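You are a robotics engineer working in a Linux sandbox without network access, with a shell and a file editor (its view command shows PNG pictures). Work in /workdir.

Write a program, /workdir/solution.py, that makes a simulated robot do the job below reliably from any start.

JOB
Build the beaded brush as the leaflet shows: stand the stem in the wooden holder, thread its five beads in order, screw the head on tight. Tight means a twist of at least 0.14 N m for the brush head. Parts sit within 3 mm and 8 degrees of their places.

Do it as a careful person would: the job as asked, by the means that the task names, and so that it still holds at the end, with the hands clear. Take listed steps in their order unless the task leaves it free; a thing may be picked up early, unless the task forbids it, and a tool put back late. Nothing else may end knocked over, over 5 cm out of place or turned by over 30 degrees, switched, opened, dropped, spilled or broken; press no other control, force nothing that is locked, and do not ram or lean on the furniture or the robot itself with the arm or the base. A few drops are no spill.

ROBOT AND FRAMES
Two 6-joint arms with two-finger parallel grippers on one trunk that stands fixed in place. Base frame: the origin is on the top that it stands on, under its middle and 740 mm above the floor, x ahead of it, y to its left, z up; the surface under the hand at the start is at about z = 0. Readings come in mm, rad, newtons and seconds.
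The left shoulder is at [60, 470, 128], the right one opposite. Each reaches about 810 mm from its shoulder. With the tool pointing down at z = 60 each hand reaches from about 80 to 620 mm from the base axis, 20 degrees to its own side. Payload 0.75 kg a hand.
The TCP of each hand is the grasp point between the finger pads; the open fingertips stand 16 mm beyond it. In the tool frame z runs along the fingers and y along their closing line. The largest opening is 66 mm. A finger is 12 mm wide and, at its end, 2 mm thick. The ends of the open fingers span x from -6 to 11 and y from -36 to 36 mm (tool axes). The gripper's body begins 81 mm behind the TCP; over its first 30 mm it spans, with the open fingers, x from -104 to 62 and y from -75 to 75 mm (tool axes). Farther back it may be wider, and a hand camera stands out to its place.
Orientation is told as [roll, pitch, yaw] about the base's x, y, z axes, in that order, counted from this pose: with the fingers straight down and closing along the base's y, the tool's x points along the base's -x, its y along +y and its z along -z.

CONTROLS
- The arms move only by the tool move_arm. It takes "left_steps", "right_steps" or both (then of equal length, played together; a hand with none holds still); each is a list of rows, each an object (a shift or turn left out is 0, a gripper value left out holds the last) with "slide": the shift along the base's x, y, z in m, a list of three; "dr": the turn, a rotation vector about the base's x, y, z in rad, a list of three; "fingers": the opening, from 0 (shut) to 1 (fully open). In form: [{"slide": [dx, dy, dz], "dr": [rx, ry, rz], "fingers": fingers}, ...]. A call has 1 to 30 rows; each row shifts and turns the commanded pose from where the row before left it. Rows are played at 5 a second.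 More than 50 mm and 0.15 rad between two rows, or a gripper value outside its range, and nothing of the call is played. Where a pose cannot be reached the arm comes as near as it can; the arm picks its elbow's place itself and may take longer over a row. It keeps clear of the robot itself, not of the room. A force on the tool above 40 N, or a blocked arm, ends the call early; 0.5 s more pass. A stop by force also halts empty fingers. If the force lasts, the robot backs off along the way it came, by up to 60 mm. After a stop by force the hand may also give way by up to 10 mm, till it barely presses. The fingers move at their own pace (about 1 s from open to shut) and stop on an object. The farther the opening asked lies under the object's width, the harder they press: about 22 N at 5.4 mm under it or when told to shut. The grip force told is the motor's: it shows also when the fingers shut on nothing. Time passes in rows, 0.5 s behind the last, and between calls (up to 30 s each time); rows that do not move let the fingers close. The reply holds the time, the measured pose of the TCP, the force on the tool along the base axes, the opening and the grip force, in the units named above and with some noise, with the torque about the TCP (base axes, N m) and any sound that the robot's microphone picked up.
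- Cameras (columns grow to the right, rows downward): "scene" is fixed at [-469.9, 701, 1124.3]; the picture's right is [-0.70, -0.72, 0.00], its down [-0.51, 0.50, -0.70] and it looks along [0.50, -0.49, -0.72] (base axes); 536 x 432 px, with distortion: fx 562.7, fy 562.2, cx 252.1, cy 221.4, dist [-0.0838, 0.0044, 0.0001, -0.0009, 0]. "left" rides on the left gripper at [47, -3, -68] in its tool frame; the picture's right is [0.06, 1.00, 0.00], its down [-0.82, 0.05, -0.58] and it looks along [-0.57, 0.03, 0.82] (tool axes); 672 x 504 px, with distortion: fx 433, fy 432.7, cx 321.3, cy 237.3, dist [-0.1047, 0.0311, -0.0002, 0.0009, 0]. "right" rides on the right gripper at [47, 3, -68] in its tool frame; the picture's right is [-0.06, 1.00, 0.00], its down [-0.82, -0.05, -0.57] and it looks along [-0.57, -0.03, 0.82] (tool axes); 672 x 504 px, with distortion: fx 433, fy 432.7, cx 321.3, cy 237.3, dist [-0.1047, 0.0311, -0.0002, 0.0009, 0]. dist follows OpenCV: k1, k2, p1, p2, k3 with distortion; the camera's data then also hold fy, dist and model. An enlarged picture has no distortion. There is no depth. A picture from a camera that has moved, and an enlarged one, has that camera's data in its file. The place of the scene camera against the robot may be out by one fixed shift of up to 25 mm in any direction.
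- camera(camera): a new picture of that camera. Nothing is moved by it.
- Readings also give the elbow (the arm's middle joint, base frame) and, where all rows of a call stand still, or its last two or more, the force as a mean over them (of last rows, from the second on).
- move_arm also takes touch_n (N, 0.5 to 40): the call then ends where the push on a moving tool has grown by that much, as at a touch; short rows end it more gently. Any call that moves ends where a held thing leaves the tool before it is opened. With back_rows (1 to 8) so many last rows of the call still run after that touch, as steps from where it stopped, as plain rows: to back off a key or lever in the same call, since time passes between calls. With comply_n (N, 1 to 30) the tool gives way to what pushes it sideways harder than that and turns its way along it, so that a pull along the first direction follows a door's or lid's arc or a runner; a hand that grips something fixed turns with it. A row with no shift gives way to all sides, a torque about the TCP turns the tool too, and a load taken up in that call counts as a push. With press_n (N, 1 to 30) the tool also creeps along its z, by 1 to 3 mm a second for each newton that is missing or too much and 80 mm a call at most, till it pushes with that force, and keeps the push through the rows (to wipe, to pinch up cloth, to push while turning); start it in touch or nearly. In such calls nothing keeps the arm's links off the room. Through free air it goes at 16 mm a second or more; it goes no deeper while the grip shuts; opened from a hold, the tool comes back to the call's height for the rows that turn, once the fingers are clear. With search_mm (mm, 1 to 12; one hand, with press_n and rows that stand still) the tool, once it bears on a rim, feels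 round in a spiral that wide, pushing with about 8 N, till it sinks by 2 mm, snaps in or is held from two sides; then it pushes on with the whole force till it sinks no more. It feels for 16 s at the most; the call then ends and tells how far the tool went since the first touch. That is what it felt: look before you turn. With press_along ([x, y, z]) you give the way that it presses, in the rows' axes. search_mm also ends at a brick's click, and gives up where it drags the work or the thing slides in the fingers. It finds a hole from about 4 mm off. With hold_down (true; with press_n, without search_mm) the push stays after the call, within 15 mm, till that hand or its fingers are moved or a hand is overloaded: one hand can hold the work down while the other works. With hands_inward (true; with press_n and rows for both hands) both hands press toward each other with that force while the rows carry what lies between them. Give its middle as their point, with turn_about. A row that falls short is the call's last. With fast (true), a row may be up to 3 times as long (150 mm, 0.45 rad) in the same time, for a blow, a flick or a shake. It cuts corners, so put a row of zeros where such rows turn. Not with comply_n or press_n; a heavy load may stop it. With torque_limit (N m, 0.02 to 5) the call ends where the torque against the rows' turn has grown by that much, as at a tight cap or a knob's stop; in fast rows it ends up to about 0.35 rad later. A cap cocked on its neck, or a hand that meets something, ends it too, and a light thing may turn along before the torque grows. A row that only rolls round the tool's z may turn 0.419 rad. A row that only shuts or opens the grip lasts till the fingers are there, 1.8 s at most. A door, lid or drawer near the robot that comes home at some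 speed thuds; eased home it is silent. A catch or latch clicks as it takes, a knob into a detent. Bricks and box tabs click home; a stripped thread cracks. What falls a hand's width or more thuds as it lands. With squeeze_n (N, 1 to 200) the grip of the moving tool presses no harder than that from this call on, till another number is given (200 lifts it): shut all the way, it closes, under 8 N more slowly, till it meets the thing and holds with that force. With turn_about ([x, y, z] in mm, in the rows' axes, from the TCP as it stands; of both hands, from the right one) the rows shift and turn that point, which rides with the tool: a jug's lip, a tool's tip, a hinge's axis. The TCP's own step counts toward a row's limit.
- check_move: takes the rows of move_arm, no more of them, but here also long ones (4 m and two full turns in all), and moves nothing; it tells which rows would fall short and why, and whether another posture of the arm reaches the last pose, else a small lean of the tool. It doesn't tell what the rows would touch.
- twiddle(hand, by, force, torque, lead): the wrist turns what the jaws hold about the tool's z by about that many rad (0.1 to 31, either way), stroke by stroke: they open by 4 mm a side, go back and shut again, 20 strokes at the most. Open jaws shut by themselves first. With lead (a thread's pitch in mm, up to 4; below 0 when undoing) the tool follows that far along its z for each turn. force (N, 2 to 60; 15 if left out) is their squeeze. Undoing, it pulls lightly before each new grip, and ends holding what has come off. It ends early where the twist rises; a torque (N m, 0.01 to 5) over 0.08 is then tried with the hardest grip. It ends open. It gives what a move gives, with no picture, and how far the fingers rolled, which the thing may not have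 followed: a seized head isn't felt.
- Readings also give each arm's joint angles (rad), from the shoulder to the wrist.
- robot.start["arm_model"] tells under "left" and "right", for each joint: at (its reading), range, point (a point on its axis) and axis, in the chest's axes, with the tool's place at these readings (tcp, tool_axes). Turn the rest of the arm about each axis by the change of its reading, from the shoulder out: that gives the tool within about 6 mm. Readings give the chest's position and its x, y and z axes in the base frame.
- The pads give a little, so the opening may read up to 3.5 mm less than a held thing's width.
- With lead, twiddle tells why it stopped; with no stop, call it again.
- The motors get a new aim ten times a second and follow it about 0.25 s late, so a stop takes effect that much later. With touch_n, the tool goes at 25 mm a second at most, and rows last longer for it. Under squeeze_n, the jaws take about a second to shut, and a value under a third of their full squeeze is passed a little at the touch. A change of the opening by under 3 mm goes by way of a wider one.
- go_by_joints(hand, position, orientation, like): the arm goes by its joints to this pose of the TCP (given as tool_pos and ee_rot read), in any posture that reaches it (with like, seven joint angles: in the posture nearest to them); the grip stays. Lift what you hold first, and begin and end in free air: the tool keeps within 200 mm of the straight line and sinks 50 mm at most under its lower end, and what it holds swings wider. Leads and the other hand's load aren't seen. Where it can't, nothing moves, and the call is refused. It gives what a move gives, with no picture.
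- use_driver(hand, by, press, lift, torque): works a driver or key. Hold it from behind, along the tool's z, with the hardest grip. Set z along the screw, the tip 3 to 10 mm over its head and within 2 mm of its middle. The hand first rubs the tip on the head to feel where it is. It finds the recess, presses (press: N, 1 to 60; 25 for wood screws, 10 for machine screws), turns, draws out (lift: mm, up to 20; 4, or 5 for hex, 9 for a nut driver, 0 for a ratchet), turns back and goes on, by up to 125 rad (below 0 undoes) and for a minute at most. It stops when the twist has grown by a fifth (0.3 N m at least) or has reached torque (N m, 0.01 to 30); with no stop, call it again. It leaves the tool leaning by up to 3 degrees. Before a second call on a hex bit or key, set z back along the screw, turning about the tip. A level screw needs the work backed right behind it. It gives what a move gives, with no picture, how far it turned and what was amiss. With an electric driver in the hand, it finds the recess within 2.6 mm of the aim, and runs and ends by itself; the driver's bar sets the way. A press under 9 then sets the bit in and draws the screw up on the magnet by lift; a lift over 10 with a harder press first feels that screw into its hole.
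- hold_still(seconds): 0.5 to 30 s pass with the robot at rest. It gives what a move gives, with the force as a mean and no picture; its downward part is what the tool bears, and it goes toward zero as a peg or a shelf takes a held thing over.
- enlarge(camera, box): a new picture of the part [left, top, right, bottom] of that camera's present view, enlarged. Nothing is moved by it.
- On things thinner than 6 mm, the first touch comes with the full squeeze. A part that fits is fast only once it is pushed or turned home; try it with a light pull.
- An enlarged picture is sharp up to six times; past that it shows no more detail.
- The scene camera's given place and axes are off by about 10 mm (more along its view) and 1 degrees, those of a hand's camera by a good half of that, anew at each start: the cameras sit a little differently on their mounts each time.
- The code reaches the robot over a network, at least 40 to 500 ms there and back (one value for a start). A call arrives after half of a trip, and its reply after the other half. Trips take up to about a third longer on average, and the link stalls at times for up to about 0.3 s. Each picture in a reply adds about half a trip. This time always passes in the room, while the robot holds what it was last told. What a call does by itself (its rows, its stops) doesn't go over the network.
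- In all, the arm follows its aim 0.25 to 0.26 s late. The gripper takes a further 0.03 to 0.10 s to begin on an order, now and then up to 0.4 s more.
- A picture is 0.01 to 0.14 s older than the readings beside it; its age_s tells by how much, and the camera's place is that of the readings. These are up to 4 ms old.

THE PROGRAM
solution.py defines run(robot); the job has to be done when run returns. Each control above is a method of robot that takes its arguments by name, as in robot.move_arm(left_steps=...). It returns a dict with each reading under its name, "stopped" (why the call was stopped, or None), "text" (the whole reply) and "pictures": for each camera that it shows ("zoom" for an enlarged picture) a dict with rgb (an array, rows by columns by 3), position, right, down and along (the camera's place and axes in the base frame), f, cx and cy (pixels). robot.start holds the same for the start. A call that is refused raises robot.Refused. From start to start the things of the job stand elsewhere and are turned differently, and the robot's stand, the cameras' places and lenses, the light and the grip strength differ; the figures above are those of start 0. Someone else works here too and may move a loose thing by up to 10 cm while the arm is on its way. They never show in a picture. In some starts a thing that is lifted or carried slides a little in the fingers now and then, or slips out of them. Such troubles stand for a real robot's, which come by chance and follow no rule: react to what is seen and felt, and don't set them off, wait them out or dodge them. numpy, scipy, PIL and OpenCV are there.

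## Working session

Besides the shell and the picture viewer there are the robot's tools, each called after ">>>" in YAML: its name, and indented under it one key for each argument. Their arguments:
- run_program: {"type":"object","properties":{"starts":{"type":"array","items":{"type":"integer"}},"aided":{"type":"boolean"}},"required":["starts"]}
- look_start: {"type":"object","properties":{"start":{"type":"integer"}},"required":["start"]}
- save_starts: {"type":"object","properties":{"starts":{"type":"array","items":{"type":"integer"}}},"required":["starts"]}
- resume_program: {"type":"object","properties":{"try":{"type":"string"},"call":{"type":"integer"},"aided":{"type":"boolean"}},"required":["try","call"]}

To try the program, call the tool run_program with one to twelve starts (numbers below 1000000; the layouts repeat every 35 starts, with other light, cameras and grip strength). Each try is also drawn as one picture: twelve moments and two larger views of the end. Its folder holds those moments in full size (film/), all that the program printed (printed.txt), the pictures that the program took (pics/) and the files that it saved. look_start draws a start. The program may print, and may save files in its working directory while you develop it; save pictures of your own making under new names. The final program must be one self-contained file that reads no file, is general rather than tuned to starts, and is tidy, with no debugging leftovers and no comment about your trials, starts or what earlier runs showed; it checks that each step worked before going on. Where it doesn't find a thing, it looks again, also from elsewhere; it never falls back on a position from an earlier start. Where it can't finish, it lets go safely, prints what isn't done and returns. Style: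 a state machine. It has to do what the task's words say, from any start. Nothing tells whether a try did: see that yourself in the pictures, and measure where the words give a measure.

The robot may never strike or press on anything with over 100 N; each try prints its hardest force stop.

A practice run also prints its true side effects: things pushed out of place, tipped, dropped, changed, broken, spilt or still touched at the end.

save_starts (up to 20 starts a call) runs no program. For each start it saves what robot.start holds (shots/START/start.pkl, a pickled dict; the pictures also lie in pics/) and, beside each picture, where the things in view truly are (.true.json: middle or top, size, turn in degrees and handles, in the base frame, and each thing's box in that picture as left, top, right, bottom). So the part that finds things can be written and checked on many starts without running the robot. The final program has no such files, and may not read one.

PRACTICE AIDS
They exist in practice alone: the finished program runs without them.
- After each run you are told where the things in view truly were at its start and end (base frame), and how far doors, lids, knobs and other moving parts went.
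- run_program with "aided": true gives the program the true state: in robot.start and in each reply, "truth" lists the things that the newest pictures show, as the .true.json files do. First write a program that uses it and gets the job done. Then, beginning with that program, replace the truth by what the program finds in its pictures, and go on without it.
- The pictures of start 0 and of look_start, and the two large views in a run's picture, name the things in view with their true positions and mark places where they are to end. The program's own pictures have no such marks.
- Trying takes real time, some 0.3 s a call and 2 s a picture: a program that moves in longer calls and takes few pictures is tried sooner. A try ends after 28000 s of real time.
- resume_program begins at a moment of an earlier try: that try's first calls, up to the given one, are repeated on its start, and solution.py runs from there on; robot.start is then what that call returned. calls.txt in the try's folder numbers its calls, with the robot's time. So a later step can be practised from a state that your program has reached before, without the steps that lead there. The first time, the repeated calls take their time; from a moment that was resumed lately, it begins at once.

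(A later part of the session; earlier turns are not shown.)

```bash
cd /workdir && python3 work/an.py '047*' ; sed -n 1,200p runs/047_start1026/log.txt | cut -c1-220
```

```text
== 047_start1026
   stem right c65 | sharpen #4 stem d[  0.8 -10.2  -2.6] tilt 0 edges 0.57
   stem right c83 | sharpen #7 holder d[-0.4 -7.4 -2.9] tilt 0 edges 0.60
   teal bead right c131 | sharpen #13 teal bead d[-1.2 -6.8 -4.5] tilt 2 edges 0.66
   teal bead right c151 | find_tip #16 d[ 0.2 -5.6 -4.6]
   teal bead right c155 | lower False 13:1.3/2 8:0.4/5 8:0.6/5 3:1.5/5 3:0.4/-4 2:0.3/4 1:0.5/6 0:1.4/8 0:1.4/11 0:0.7/10 0:0.4/12
   teal bead right c155 | find_load #18 d[ 0.2  0.  -0.2] turn [-0.1  0.   0.3] share 0.49
   teal bead right c155 | PRINT teal bead: it did not go in
   teal bead right c179 | lower False 23:1.1/-4 20:1.4/5 13:1.0/1 9:0.2/5 5:0.8/-1 4:0.3/4 1:0.3/5 -0:0.1/3 -0:0.4/7 -0:0.4/2 -0:1.4/12
   teal bead right c179 | PRINT teal bead: it did not go in
   gold bead left c392 | sharpen #50 gold bead d[ 0.4  7.9 -1.4] tilt 1 edges 0.74
   head left c521 | sharpen #68 head d[ 0.1  8.5 -2.5] tilt 1 edges 0.55
BEGIN [stem right] call 0 t 1
CALIBRATE [stem left] call 4 t 1
    take_stock #0 missing []
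FIND_HOLDER [stem left] call 38 t 10
    recognise #1 holder [279.7 102.4  11.4] tilt 0 yaw 90 edges 0.61
MAKE_ROOM [stem left] call 48 t 11
INSPECT [stem left] call 48 t 11
    recognise #2 stem [236.4   7.7  22.3] tilt 0 yaw 4 edges 0.50
    truth [237.0, 6.0, 68.0] tilt 0 yaw -56.0 open 66.1 twist 0.02
PLAN [stem left] call 58 t 13
    grips #3 20 right slant 0.50 open 39
APPROACH [stem right] call 65 t 13
    sharpen #4 stem d[  0.8 -10.2  -2.6] tilt 0 edges 0.57
    truth [237.0, 6.0, 68.0] tilt 0 yaw -56.0 open 38.9 twist -0.04
GRASP [stem right] call 75 t 13
CARRY [stem right] call 78 t 13
    find_load #5 d[ 0.2 -0.1 -1.1] turn [ 0.5 -3.  -0.2] share 0.54
    find_load #6 d[ 0.1  0.  -0. ] turn [ 0.   0.1 -0. ] share 0.48
ALIGN [stem right] call 83 t 14
    sharpen #7 holder d[-0.4 -7.4 -2.9] tilt 0 edges 0.60
INSERT [stem right] call 87 t 14
    find_load #8 d[ 0.1 -0.  -0.2] turn [-0.  -0.3  0. ] share 0.50
    lower True 6:0.7/-2 3:0.9/-2 4:1.7/0 6:0.8/-4 6:0.6/-2 6:1.5/1 5:1.3/2 4:0.8/3 3:0.8/-1 2:1.1/-0 0:0.7/5 -2:0.2/7 -5:0.7/0 -5:0.5/4 -6:0.5/5 -8:0.7/6 -13:0.5/5
    find_load #9 d[ 0.3  0.  -0.1] turn [-0.2  1.2 -0.2] share 0.43
    truth [281.0, 103.0, 73.0] tilt 3 yaw -89.0 open 16.8 twist 0.04
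RELEASE [stem right] call 107 t 15
    sharpen #10 stem d[-0.8 -1.5  0.6] tilt 0 edges 0.57
    truth [280.0, 100.0, 72.0] tilt 0 yaw -90.0 open 38.9 twist -0.02
INSPECT [teal bead right] call 112 t 15
    recognise #11 teal bead [208.7 122.5   6.6] tilt 2 yaw -179 edges 0.66
    truth [209.0, 120.0, 9.0] tilt 0 yaw -5.0 open 66.1 twist -0.03
PLAN [teal bead left] call 124 t 18
    grips #12 125 right slant 0.60 open 39
APPROACH [teal bead right] call 131 t 21
    sharpen #13 teal bead d[-1.2 -6.8 -4.5] tilt 2 edges 0.66
    truth [209.0, 120.0, 9.0] tilt 0 yaw -5.0 open 38.9 twist -0.01
GRASP [teal bead right] call 143 t 21
CARRY [teal bead right] call 146 t 21
    find_load #14 d[ 0.5 -0.  -0.9] turn [-0.9  3.6  0.6] share 0.56
    find_load #15 d[ 0.1 -0.  -0.1] turn [-0.2 -0.1  0.2] share 0.54
ALIGN [teal bead right] call 151 t 22
    find_tip #16 d[ 0.2 -5.6 -4.6]
INSERT [teal bead right] call 155 t 22
    find_load #17 d[ 0. -0. -0.] turn [ 0.2  0.  -0.1] share 0.52
    lower False 13:1.3/2 8:0.4/5 8:0.6/5 3:1.5/5 3:0.4/-4 2:0.3/4 1:0.5/6 0:1.4/8 0:1.4/11 0:0.7/10 0:0.4/12
    find_load #18 d[ 0.2  0.  -0.2] turn [-0.1  0.   0.3] share 0.49
PRINT teal bead: it did not go in
    truth [281.0, 102.0, 142.0] tilt 2 yaw 25.0 open 19.7 twist -0.04
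CARRY [teal bead right] call 170 t 22
    find_load #19 d[-0.1 -0.   0.2] turn [ 0.5  0.3 -0.2] share 0.53
    find_load #20 d[ 0.1 -0.  -0.1] turn [ 0.1 -1.2  0.1] share 0.58
ALIGN [teal bead right] call 175 t 23
    find_tip #21 d[ 1.4 -1.7  0.4]
INSERT [teal bead right] call 179 t 23
    find_load #22 d[ 0. -0. -0.] turn [0.2 0.1 0. ] share 0.59
    lower False 23:1.1/-4 20:1.4/5 13:1.0/1 9:0.2/5 5:0.8/-1 4:0.3/4 1:0.3/5 -0:0.1/3 -0:0.4/7 -0:0.4/2 -0:1.4/12
    find_load #23 d[ 0.1 -0.  -0.1] turn [-0.4  0.3  0.4] share 0.52
PRINT teal bead: it did not go in
    truth [281.0, 104.0, 143.0] tilt 1 yaw 56.0 open 19.7 twist 0.03
CARRY [teal bead right] call 194 t 23
    find_load #24 d[-0.1  0.   0.2] turn [-0.   0.6  0.1] share 0.56
    find_load #25 d[ 0.  -0.  -0.1] turn [ 0.4 -1.   0.1] share 0.58
ALIGN [teal bead right] call 198 t 23
    find_tip #26 d[0.5 0.5 0.1]
INSERT [teal bead right] call 202 t 23
    find_load #27 d[-0.   0.   0.1] turn [0.  1.  0.1] share 0.57
    lower True 24:1.3/3 17:0.4/4 13:0.3/6 10:0.4/4 5:0.4/4 4:0.2/4 -1:0.5/5 -2:0.3/5 -5:1.6/5 -8:1.1/2 -10:0.7/4 -16:0.4/4 -25:0.7/3 -30:0.1/6 -36:1.2/5 -44:0.9/3 -51:0.7/4 -58:0.5/4 -65:0.8/5 -73:0.8/5 -80:1.1/5 -82:0.2
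    find_load #28 d[ 0.4 -0.  -0.5] turn [0.1 0.1 0.2] share 0.53
    truth [280.0, 100.0, 55.0] tilt 2 yaw 71.0 open 19.4 twist 0.05
RELEASE [teal bead right] call 230 t 23
    sharpen #29 teal bead d[-0.8  0.8 -0. ] tilt 0 edges 0.69
    truth [280.0, 100.0, 55.0] tilt 0 yaw 71.0 open 38.6 twist -0.02
INSPECT [white bead right] call 235 t 23
    recognise #30 white bead [199.4 382.2   5.5] tilt 0 yaw -70 edges 0.49
    truth [200.0, 380.0, 7.0] tilt 180 yaw 119.0 open 66.1 twist -0.08
PLAN [white bead left] call 248 t 24
    grips #31 72 left slant 0.40 open 40
APPROACH [white bead left] call 253 t 25
    sharpen #32 white bead d[-0.6 -1.2 -1.1] tilt 0 edges 0.59
    truth [200.0, 380.0, 7.0] tilt 180 yaw 119.0 open 40.0 twist -0.03
GRASP [white bead left] call 262 t 26
CARRY [white bead left] call 265 t 26
    find_load #33 d[ 0.1  0.1 -0.4] turn [ 0.1 -0.6  0.1] share 0.61
    find_load #34 d[ 0.2 -0.  -0.1] turn [-0.   0.3  0.1] share 0.64
ALIGN [white bead left] call 270 t 26
    find_tip #35 d[-1.3  1.6 -1.3]
INSERT [white bead left] call 274 t 26
    find_load #36 d[-0.  -0.   0.1] turn [ 0.4  0.  -0.2] share 0.65
    lower True 16:0.7/3 12:1.0/6 5:0.8/-1 3:0.6/2 2:1.2/3 1:0.7/4 0:1.1/3 -2:1.1/6 -5:0.4/5 -7:0.5/2 -9:0.5/6 -10:0.4/6 -18:0.2/4 -25:1.2/6 -31:0.8/5 -40:1.0/6 -46:0.4/5 -53:0.2/5 -60:0.4/6 -62:0.6/6 -64:0.8/3 -66:1.1/4 
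    find_load #37 d[ 0.  0. -0.] turn [ 4.9 -0.4 13.8] share 0.62
    truth [279.0, 101.0, 71.0] tilt 179 yaw -58.0 open 20.9 twist -0.06
RELEASE [white bead left] call 301 t 27
    sharpen #38 white bead d[-0.3  0.4  0.7] tilt 0 edges 0.60
    truth [279.0, 100.0, 71.0] tilt 180 yaw -58.0 open 39.7 twist 0.06
INSPECT [pink bead left] call 306 t 27
    recognise #39 pink bead [249.1 198.8   9. ] tilt 0 yaw 28 edges 0.50
    truth [250.0, 196.0, 10.0] tilt 0 yaw -47.0 open 65.8 twist -0.05
PLAN [pink bead left] call 316 t 32
    grips #40 79 left slant 0.40 open 41
APPROACH [pink bead left] call 320 t 33
    sharpen #41 pink bead d[ 1.5  1.1 -0.6] tilt 1 edges 0.59
    truth [250.0, 196.0, 10.0] tilt 0 yaw -47.0 open 40.9 twist -0.01
GRASP [pink bead left] call 331 t 34
CARRY [pink bead left] call 334 t 34
    find_load #42 d[-0.7  0.1  0. ] turn [ 0.3 -0.5  0.2] share 0.65
    find_load #43 d[ 0.1 -0.   0. ] turn [-0.  -0.   0.1] share 0.65
ALIGN [pink bead left] call 339 t 35
    find_tip #44 d[-0.2  0.3  0.5]
INSERT [pink bead left] call 343 t 35
    find_load #45 d[ 0. -0.  0.] turn [0.  0.  0.1] share 0.65
    lower True 14:1.1/2 9:0.0/3 7:1.3/4 4:1.5/-2 4:0.9/-2 4:1.4/4 2:1.5/0 1:0.4/2 1:0.6/4 -3:0.7/4 -4:0.1/6 -6:0.9/6 -8:0.6/3 -10:0.1/5 -18:1.1/5 -24:0.6/6 -31:0.5/7 -38:0.2/4 -45:0.8/5 -52:0.5/5 -54:0.6/5 -56:0.1/5
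    find_load #46 d[ 0. -0. -0.] turn [-11.4  -0.  -27.8] share 0.64
    truth [280.0, 100.0, 88.0] tilt 1 yaw 15.0 open 21.2 twist 0.01
RELEASE [pink bead left] call 368 t 37
    sharpen #47 pink bead d[-0.   0.1  0.1] tilt 0 edges 0.56
    truth [280.0, 100.0, 87.0] tilt 0 yaw 15.0 open 41.2 twist -0.02
INSPECT [gold bead left] call 373 t 37
    recognise #48 gold bead [366.6 -41.3   2. ] tilt 1 yaw -125 edges 0.68
    truth [366.0, -37.0, 6.0] tilt 0 yaw 55.0 open 65.5 twist 0.00
PLAN [gold bead right] call 386 t 39
    grips #49 188 left slant 0.40 open 40
APPROACH [gold bead left] call 392 t 41
    sharpen #50 gold bead d[ 0.4  7.9 -1.4] tilt 1 edges 0.74
    truth [366.0, -37.0, 6.0] tilt 0 yaw 55.0 open 40.3 twist -0.14
GRASP [gold bead left] call 405 t 41
CARRY [gold bead left] call 408 t 41
    find_load #51 d[-0.4  0.1 -1.1] turn [ 0.3 -1.6 -0.3] share 0.66
    find_load #52 d[ 0.2 -0.  -0.2] turn [-0.3 -0.3  0.1] share 0.67
ALIGN [gold bead left] call 412 t 42
    find_tip #53 d[-0.5 -0.6  0.1]
INSERT [gold bead left] call 416 t 42
    find_load #54 d[-0.1 -0.   0.1] turn [ 0.6  0.1 -0.1] share 0.61
    lower True 16:0.4/5 11:0.4/5 7:0.9/5 4:0.6/4 2:1.3/5 2:0.7/3 0:0.9/5 -4:0.9/4 -5:0.5/5 -8:0.6/3 -10:0.5/1 -16:1.1/6 -23:0.7/5 -29:1.0/6 -32:0.4/6 -34:0.7/4 -36:0.4/5
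    find_load #55 d[-0.  0.  0.] turn [-1.  -0.2 -0.1] share 0.55
    truth [279.0, 100.0, 104.0] tilt 1 yaw 108.0 open 20.9 twist 0.01
RELEASE [gold bead left] call 436 t 42
    sharpen #56 gold bead d[ 0.1 -0.1 -0.4] tilt 0 edges 0.71
    truth [279.0, 100.0, 103.0] tilt 0 yaw 109.0 open 39.7 twist 0.01
INSPECT [purple bead left] call 441 t 43
    recognise #57 purple bead [244.9 484.3   7.9] tilt 0 yaw -154 edges 0.64
    truth [247.0, 481.0, 9.0] tilt 0 yaw 121.0 open 65.8 twist -0.01
PLAN [purple bead left] call 453 t 45
    grips #58 128 left slant 0.40 open 39
APPROACH [purple bead left] call 457 t 46
    sharpen #59 purple bead d[ 1.1  0.7 -0.5] tilt 0 edges 0.70
    truth [247.0, 481.0, 9.0] tilt 0 yaw 121.0 open 38.9 twist 0.03
GRASP [purple bead left] call 467 t 46
CARRY [purple bead left] call 470 t 46
    find_load #60 d[-0.4  0.1 -0.7] turn [-0.8  0.1  0.5] share 0.62
    find_load #61 d[1.1 0.  2.4] turn [ 1.1 -0.2  0.4] share 0.61
ALIGN [purple bead left] call 474 t 47
    find_tip #62 d[-0.4  0.1  0.3]
INSERT [purple bead left] call 478 t 47
    find_load #63 d[-0.  0.  0.] turn [0.3 0.  0.8] share 0.61
    lower True 16:0.7/4 12:0.7/5 6:0.7/4 4:0.8/5 1:0.4/5 -1:0.8/5 -2:0.7/2 -5:0.3/4 -8:0.8/3 -9:0.4/5 -16:0.3/6 -17:0.4/5 -20:0.1/5 -21:0.2/5 -23:0.7/5 -25:0.3/4
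    find_load #64 d[0.  0.  0.1] turn [0.4 0.5 0.4] share 0.62
    truth [279.0, 101.0, 118.0] tilt 1 yaw -164.0 open 19.4 twist 0.03
RELEASE [purple bead left] call 497 t 47
    sharpen #65 purple bead d[ 0.4 -0.3 -1.3] tilt 0 edges 0.69
    truth [280.0, 101.0, 118.0] tilt 0 yaw -164.0 open 39.4 twist 0.02
INSPECT [head left] call 502 t 48
    recognise #66 head [150.9 -25.7  31.3] tilt 1 yaw -31 edges 0.46
    truth [151.0, -20.0, 35.0] tilt 0 yaw 63.0 open 65.5 twist 0.00
PLAN [head right] call 514 t 49
    grips #67 827 left slant 0.40 open 45
APPROACH [head left] call 521 t 56
    sharpen #68 head d[ 0.1  8.5 -2.5] tilt 1 edges 0.55
    truth [151.0, -20.0, 35.0] tilt 0 yaw 63.0 open 45.2 twist -0.00
GRASP [head left] call 533 t 56
CARRY [head left] call 536 t 56
    find_load #69 d[ 0.   0.  -0.7] turn [ 0.9 -0.2 -0.4] share 0.43
    find_load #70 d[-0.   0.1  0.1] turn [0.3 0.3 0. ] share 0.46
ALIGN [head left] call 540 t 57
    find_tip #71 d[0.8 0.7 0.2]
INSERT [head left] call 544 t 57
    find_load #72 d[ 0. -0.  0.] turn [-0.   0.2  0. ] share 0.48
    lower True 17:1.1/5 12:0.8/5 5:0.6/6 4:0.9/3 2:0.4/6 0:0.9/4 -2:0.4/2 -4:0.2/4 -6:0.3/5 -6:0.3/7
    find_load #73 d[-0. -0. -0.] turn [-0.2 -0.9 -0.2] share 0.47
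    truth [280.0, 101.0, 163.0] tilt 0 yaw 79.0 open 28.4 twist -0.08
RELEASE [head left] call 557 t 57
    sharpen #74 head d[ 0.2 -1.1 -0.9] tilt 1 edges 0.59
    truth [280.0, 100.0, 163.0] tilt 0 yaw 79.0 open 45.5 twist -0.02
REACH_HEAD [head left] call 562 t 58
    sharpen #75 head d[ 0.  -0.9  0.5] tilt 0 edges 0.55
    truth [280.0, 100.0, 163.0] tilt 0 yaw 79.0 open 66.1 twist 0.01
STROKE [head left] call 571 t 58
    truth [280.0, 100.0, 163.0] tilt 0 yaw 79.0 open 28.4 twist -0.04
STROKE [head left] call 579 t 58
    truth [280.0, 100.0, 163.0] tilt 0 yaw 79.0 open 28.4 twist -0.07
STROKE [head left] call 589 t 58
    truth [280.0, 100.0, 163.0] tilt 0 yaw 79.0 open 28.4 twist -0.03
STROKE [head left] call 600 t 58
    STOP stopped in row 12 (left hand): the torque grew by the amount asked; the commanded pose is now the measured one
    truth [280.0, 100.0, 163.0] tilt 0 yaw 79.0 open 28.4 twist -0.01
TIGHTEN [head left] call 610 t 58
    truth [280.0, 100.0, 163.0] tilt 0 yaw 79.0 open 28.4 twist -0.26
FINISH [head left] call 615 t 58
PRINT The brush is built.
```

```bash
cd /workdir && wc -l src/*.py && cat src/f_world.py
```

```text
    43 src/a_head.py
   110 src/b_kin.py
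   231 src/c_shape.py
   200 src/d_view.py
   203 src/e_fit.py
   317 src/f_world.py
   320 src/g_plan.py
   167 src/h_arm.py
   487 src/i_job.py
  2078 total
# --------------------------------------------------------------------------
# What is on the table
# --------------------------------------------------------------------------

def first_marks(views):
    """The things of a colour of their own, found in the views of rigs that are still far off."""
    marks = {}
    for name, area in (("teal bead", 330), ("purple bead", 330), ("pink bead", 380), ("orange bead", 330),
                       ("holder", 3800)):
        colour, height = next(iter(SHAPES[name].skin)), SHAPES[name].high
        seen = [(view, uv, place) for view in views
                for uv, place in sightings(view, colour, height, area, sizes=(0.6, 1.5))]
        if seen:
            places = np.array([place for _, _, place in seen])
            near = norm(places[:, None] - places, axis=2) < 60
            group = np.nonzero(near[near.sum(1).argmax()])[0]
            if len(group) > 1:
                marks[name] = np.median(places[group], 0), (height, height + 10), [seen[i][:2] for i in group]
    return marks


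def flat(x, y, yaw, z=0.0):
    return Pose(about(2, yaw), [x, y, z])


def best_flat_pose(views, colour, points, weights, start, stages, blockers=()):
    """The place and yaw at which points of weight 1 show a colour and those of weight -1 the table.

    stages: (reach, step) of the shifts and (reach, step) of the yaw, from coarse to fine.
    """
    best = np.array(start, float)
    for shift, yaw in stages:
        poses = best + grid(shift, shift, yaw)
        places = points @ about(2, poses[:, 2]).transpose(0, 2, 1) + poses[:, None] * [1, 1, 0]
        score, shown = np.zeros(len(poses)), np.ones(len(poses))
        for view in views:
            free = view.frame.copy()
            for solid in [*view.fingers, *blockers]:
                if view.camera.local(solid.corners)[:, 2].min() > 1:
                    cv2.fillConvexPoly(free, cv2.convexHull(view.project(solid.corners).astype(np.int32)), 0)
            signs = cv2.blur((view.likeness(colour) - view.likeness("table")) * free, (5, 5))
            values = sample(signs, view.project(places)) * weights
            score += np.where(values < 0, 2 * values, values).sum(1)
            shown += abs(values).sum(1)
        best = poses[score.argmax()]
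    return flat(*best), (score / shown)[score.argmax()]


def find_leaflet(views):
    row = np.linspace(PANEL[0] + [0, 4, 0], PANEL[1] - [0, 4, 0], 9)
    rise = np.array([0.02, 0.08, 0.16, 0.3, 0.5, 0.75])[:, None, None] * (PANEL[3] - PANEL[0])
    paper = (row + rise).reshape(-1, 3)
    table = np.vstack([row - [7, 0, 0], (PANEL[:2] * [1, 1.025, 1] + rise[:3]).reshape(-1, 3)])
    points, weights = np.vstack([paper, table]), np.r_[np.ones(len(paper)), -1.5 * np.ones(len(table))]
    stages = [((300, 30), (0.6, 0.2)), ((48, 8), (0.2, 0.05)), ((10, 2), (0.045, 0.015))]
    pose, score = best_flat_pose(views, "pale", points, weights, (470, 0, 0), stages)
    return pose if score > 0.5 else None


def ground_map(views, colour, height, blockers, step=5):
    """The places on the table, and how well all views agree on a colour there at some height."""
    xs, ys = np.arange(-100, 620, step), np.arange(-480, 480, step)
    places = np.stack(np.meshgrid(xs, ys, [height], indexing="ij"), -1)[:, :, 0].astype(float)
    total, count = np.zeros(places.shape[:2]), np.full(places.shape[:2], 0.3)
    for view in views:
        seen = view.sees(places, blockers)
        total += seen * sample(view.likeness(colour), view.project(places))
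        count += seen
    return places, total / count


def find_boards(views, blockers):
    """The poses of the two wooden boards, by their sizes; a board that is not seen is left out."""
    places, wood = ground_map(views, "wood", 14, blockers)
    boards = {}
    for name, (length, width, height) in BOARDS.items():
        half, best = np.array([length, width]), (0, None)
        for yaw in np.arange(0, np.pi, np.pi / 18):
            inside = np.all(abs(grid((120, 5), (120, 5)) @ about(2, yaw)[:2, :2]) < half, 1).reshape(49, 49)
            cover = cv2.filter2D(wood, -1, inside / inside.sum(), borderType=cv2.BORDER_CONSTANT)
            if cover.max() > best[0]:
                best = cover.max(), (*places.reshape(-1, 3)[cover.argmax(), :2], yaw)
        if best[0] < 0.3:
            continue
        rim = Wire(loop(rectangle((-length, length), (-width, width), height))).edges(None, 40)[0]
        outward = np.where(abs(rim[:, :2]) > half - 0.01, np.sign(rim[:, :2]), 0) @ np.eye(2, 3)
        points = np.vstack([rim - 4 * outward, rim + 4 * outward - height * UP])
        stages = [((12, 3), (0.15, 0.05)), ((3, 1), (0.045, 0.015))]
        boards[name] = best_flat_pose(views, "wood", points, np.repeat([1, -1], len(rim)), best[1], stages,
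                                      blockers)[0]
        wood[np.all(abs(boards[name].local(places)[..., :2]) < half + 8, -1)] = 0
    return boards


def attitudes(tilts, spins=(0.0,), steps=24):
    """Axes that lean by each tilt towards all sides, each turned about itself by each spin."""
    return np.array([about(2, way) @ about(1, tilt) @ about(2, spin) for tilt in tilts for spin in spins
                     for way in (np.arange(steps) * 2 * np.pi / steps if tilt else [0.0])])


def ways_to_rest(name):
    """How a thing may rest: the colour and area of a patch on it, how far along its axis that patch
    lies from its middle, how high it is, and the thing's possible axes."""
    upright, lying = attitudes([0]), attitudes([np.pi / 2])
    if name == "head":
        return [("pale", 600, 22, 56.5, upright), ("pale", 500, 22, 15, lying),
                ("pale", 500, 22, 25, attitudes([1.35]))]
    if name == "stem":
        return [("brown", 450, 6, 24, upright), ("brown", 600, 0, 10, lying)]
    return [(next(iter(SHAPES[name].skin)), 3800 if name == "holder" else 350, 0, SHAPES[name].high, upright)]


def centre_by_colour(views, shape, pose, blockers, reach, doubt=0.3):
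    """Shift a pose by up to about reach to where the shape's colours show best; also gives the score."""
    for step in (reach / 2, reach / 5):
        places = pose.p + cube(2.1 * step, step)
        scores = colour_match(views, shape, np.repeat(pose.R[None], len(places), 0), places, blockers, doubt)
        pose = Pose(pose.R, places[scores.argmax()])
    return pose, scores.max()


def levelled(pose):
    """The same round thing, its frame turned about its axis till the y axis lies level."""
    x, y, z = pose.axis
    return Pose(about(2, np.arctan2(y, x)) @ about(1, np.arccos(np.clip(z, -1, 1))), pose.p)


def study(name, views, rough, blockers):
    """The exact pose of a thing in close views, whichever way it rests near a rough pose."""
    shape = SHAPES[name]
    spins = np.arange(0, shape.period, np.pi / 12) if shape.period else [0.0]
    groups = [(attitudes([0], spins), 8)]
    if "bead" in name:
        groups += [(attitudes(tilts, spins), 4) for tilts in ([np.pi / 2], [0.3, 0.55], [0.8, 1.05, 1.3])]
    elif rough.axis[2] < 0.95 and name == "stem":
        tilts = (1.35, 1.6, 1.8, 2.0) if rough.axis[2] < 0.5 else (0.2, 0.4, 0.6)
        groups = [(attitudes([tilt], spins[::2], 42), 6) for tilt in tilts]
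    elif rough.axis[2] < 0.95:
        groups = [([about(2, way) @ rough.R @ about(1, tilt) for way in np.arange(-3, 4) * 0.1
                    for tilt in np.arange(-2, 3) * 0.12], 6)]
    fits = []
    for group, reach in groups:
        coarse = [best_by_edges(views, shape, Pose(R, rough.p), cube(reach, 2), 1.3, blockers=blockers) for R in group]
        for pose, _ in best_of(coarse, 3):
            standing = pose.axis[2] > 0.999
            pose = best_by_edges(views, shape, pose, cube(2, 1), 0.7, blockers=blockers)[0]
            agreed = made_to_agree(views, shape, pose, blockers) if shape.bore else views
            pose, share = refine(agreed, shape, pose, [2, 2, 2, *[0.01 if standing else 0.15] * 2, 0.15],
                                 (2.0, 1.2, 1.2, 0.8, 0.5, 0.35), blockers=blockers)
            fits.append((pose, share + 0.03 * standing + 0.2 * sum(bore_shades(agreed, shape, pose)) / len(views)))
    pose = best_of(fits)[0][0]
    return pose if shape.period else levelled(pose)


def shows(name, views, pose, blockers):
    """Whether a thing with this pose shows in two views at least, by its edges and by its colours."""
    shape, likeness, showing = SHAPES[name], [], set()
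    for view in views:
        for colour, skin in shape.skin.items():
            points, normals = pose.place(skin[:, 0]), skin[:, 1] @ pose.R.T
            seen = ((normals * unit(view.camera.p - points)).sum(1) > 0.4) & view.sees(points, blockers)
            if seen.sum() > 5:
                likeness += list(sample(view.likeness(colour), view.project(points[seen])))
                showing.add(view)
    edges = best_by_edges(views, shape, pose, cube(0, 1), 0.5, blockers=blockers)[1]
    return len(showing) > 1 and np.mean(likeness) > 0.3 and edges > 0.36


def sharpen(name, views, pose, blockers, reach):
    """Measure the pose of a thing anew, which is known to within reach; None if it is not there."""
    shape, tilt = SHAPES[name], 0.01 if pose.axis[2] > 0.998 else 0.08
    rough = best_by_edges(views, shape, pose, cube(reach, 1), 0.7, blockers=blockers)[0]
    blockers = [solid.at(Pose(np.eye(3), rough.p - pose.p)) for solid in blockers]
    pose = refine(views, shape, rough, [2, 2, 2, tilt, tilt, 0.08], blockers=blockers)[0]
    return pose if shows(name, views, pose, blockers) else None


def find_load(name, views, hold):
    """The pose of a held part in the tool's frame, which may have slid or swung; and its share of edges."""
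    shape, spread, slides = SHAPES[name], [2, 0.5, 2, 0.06, 0.1, 0.06], grid((10, 0.8), (0, 1), (14, 0.8))

    def likeliest(fits, cost):
        return max(fits, key=lambda fit: fit[1] - cost * angle_between(fit[0].axis, hold.axis))

    swings = [Pose(about(1, angle), PAD - about(1, angle) @ PAD) @ hold for angle in np.arange(-0.6, 0.61, 0.06)]
    slid = likeliest([best_by_edges(views, shape, pose, slides, 0.5) for pose in swings], 0.15)[0]
    stayed, moved = (refine(views, shape, pose, spread) for pose in (hold, slid))
    pose, share = likeliest([stayed, (moved[0], moved[1] - 0.03)], 0.3)
    if min(bore_shades(views, shape, pose), default=1) < 0.2:
        pose = refine(views, shape, study(name, views, pose, []) @ FLIP, spread)[0]
    return pose, share


def tip_rays(view, place, reach):
    """The directions near a place in which a view shows the rod's threaded end best, with their scores."""
    across = turn_onto(UP, unit(place - view.camera.p))[:, :2].T
    places = place + grid((reach, 0.2), (reach, 0.2)) @ across
    shifts = (view.project(places) - view.project(place))[:, None]
    points, tangents = TIP.edges(view.camera.p - place, 48)
    uv, normals = view.across(place + points, tangents)
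    inside = view.project(place - 3.1 * UP + grid((1, 0.5), (1, 0.5), (2.4, 1.2))[::2])
    scores = (view.edginess(uv + shifts, normals * 0.25 * view.scale(place)).mean(1)
              * sample(view.likeness("steel"), inside + shifts).mean(1))
    rays = []
    for _ in range(4):
        away = norm(places - places[scores.argmax()], axis=1)
        tip = np.average(places, 0, (away < 0.7) * (scores - 0.8 * scores.max()).clip(1e-9))
        if view.sees(tip[None])[0]:
            rays.append((unit(tip - view.camera.p), scores.max()))
        scores[away < 1.0] = 0
    return rays


def find_tip(views, place, reach):
    """Where the rod ends, within reach of a place; None if it is not there."""
    eyes, fits = np.array([view.camera.p for view in views]), [(None, 0.3)]
    for rays in product(*(tip_rays(view, place, reach) for view in views)):
        directions, scores = map(np.array, zip(*rays))
        tip, miss = closest_point(eyes, directions)
        if norm(tip - place) < 1.3 * reach and miss < 1.0:
            fits.append((tip, (scores.min() + scores.mean()) / 2 - 0.05 * miss - 0.008 * norm(tip - place)))
    return best_of(fits)[0][0]


class World:
    """The poses of the things on the table, as far as they are known."""

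    LOOSE = ("head", "stem", "pink bead", "teal bead", "purple bead", "orange bead", "gold bead", "white bead",
             "black bead")

    def __init__(self):
        self.poses = {}

    def solids(self, without=()):
        things = [(name, pose) for name, pose in self.poses.items() if name not in without]
        things += [("arm", flat(*SHOULDER[hand][:2], 0)) for hand in HANDS]
        return [solid.at(pose) for name, pose in things for solid in BODIES[name]]

    def blockers(self, without=()):
        """The larger solids, which may hide a thing from a camera."""
        return [solid.at(pose.moved(-2 * UP)) for name, pose in self.poses.items() if name not in without
                for solid in BODIES[name][:3 if name == "trunk" else 1]]

    def level(self, place):
        """The height of what a loose thing would stand on at a place."""
        for name in ("holder", *BOARDS):
            if name in self.poses:
                body = BODIES[name][0].at(self.poses[name])
                if body.distance(np.array([[*place[:2], body.middle[2]]]))[0] < 0:
                    return body.corners[:, 2].max()
        return 0.0

    def holes(self, name):
        """The poses in which a thing may stand in a hole of a board or of the holder."""
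        return [self.poses[thing] @ flat(x, 0, 0, floor - SHAPES[name].low)
                for thing, x, floor in HOLES if name == "stem" and thing in self.poses]

    def put(self, name, pose):
        """Note a pose, set down on what the thing rests on."""
        floors = [SHAPES[name].lowest(hole) for hole in self.holes(name) if norm((hole.p - pose.p)[:2]) < 20]
        levels = max(floors, default=0.0), 0.0 if name == "holder" else self.level(pose.p)
        rise = min(np.array(levels) - SHAPES[name].lowest(pose), key=abs)
        self.poses[name] = pose.moved(rise * UP) if abs(rise) < 9 else pose

    def guesses(self, name, views):
        """Poses (axes and places) that a thing could have, by the patches of colour in the views."""
        axes, places = [np.zeros((0, 3, 3))], [np.zeros((0, 3))]
        for colour, area, offset, height, turns in ways_to_rest(name):
            found = []
            for view in views:
                for pixel, place in sightings(view, colour, height, area):
                    place = view.on_level(pixel, height + self.level(view.on_level(pixel, height + 10)))
                    if all(norm(place - other) > 2.5 for other in found):
                        found.append(place)
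                        axes.append(turns)
                        places.append(place - offset * turns[:, :, 2])
        return np.concatenate(axes), np.concatenate(places)

    def candidates(self, name, views):
        """Rough poses that a thing may have by the colours in some views, the likeliest first."""
        shape, blockers, doubt = SHAPES[name], self.blockers([name]), 0.2 + 0.08 * len(views)
        poses = ([self.poses[name]] if name in self.poses else []) + self.holes(name)
        axes, places = self.guesses(name, views)
        free = np.all([solid.distance(places) > 0 for solid in blockers], 0)
        axes, places = axes[free], places[free]
        scores = colour_match(views, shape, axes, places, blockers, doubt)
        for _ in range(3):
            if scores.max(initial=0) > 0.05:
                poses.append(Pose(axes[scores.argmax()], places[scores.argmax()]))
                scores[norm(places - poses[-1].p, axis=1) < 15] = 0
        fits = best_of([centre_by_colour(views, shape, pose, blockers, 4.0, doubt) for pose in poses], 3)
        return [pose for pose, score in fits if score > 0.2]

    def recognise(self, name, views):
        """The exact pose of a thing in close views, where it was or nearby; None if it does not show."""
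        blockers = self.blockers([name])
        in_holes = [Pose(hole.R @ about(1, lean), hole.p) for lean in (0, 0.4) for hole in self.holes(name)
                    if norm(hole.p - self.poses[name].p) < 45]
        for rough in [self.poses[name], *self.candidates(name, views), *in_holes]:
            pose = study(name, views, rough, blockers)
            if shows(name, views, pose, blockers):
                return pose
        return None

    def take_stock(self, views, fitted):
        """Find all things but the fitted parts in the views of a survey."""
        loose = [name for name in self.LOOSE if name not in fitted]
        for name in loose + list(BOARDS):
            self.poses.pop(name, None)
        self.poses["trunk"] = refine(views, SHAPES["trunk"], flat(0, 0, 0, 20), [4, 4, 0, 0, 0, 0], (5, 3, 2))[0]
        leaflet = find_leaflet(views)
        if leaflet:
            self.poses["leaflet"] = leaflet
        self.poses.update(find_boards(views, self.blockers()))
        for name in ["holder"] * ("holder" not in self.poses) + loose:
            for pose in self.candidates(name, views)[:1]:
                self.put(name, pose)
```

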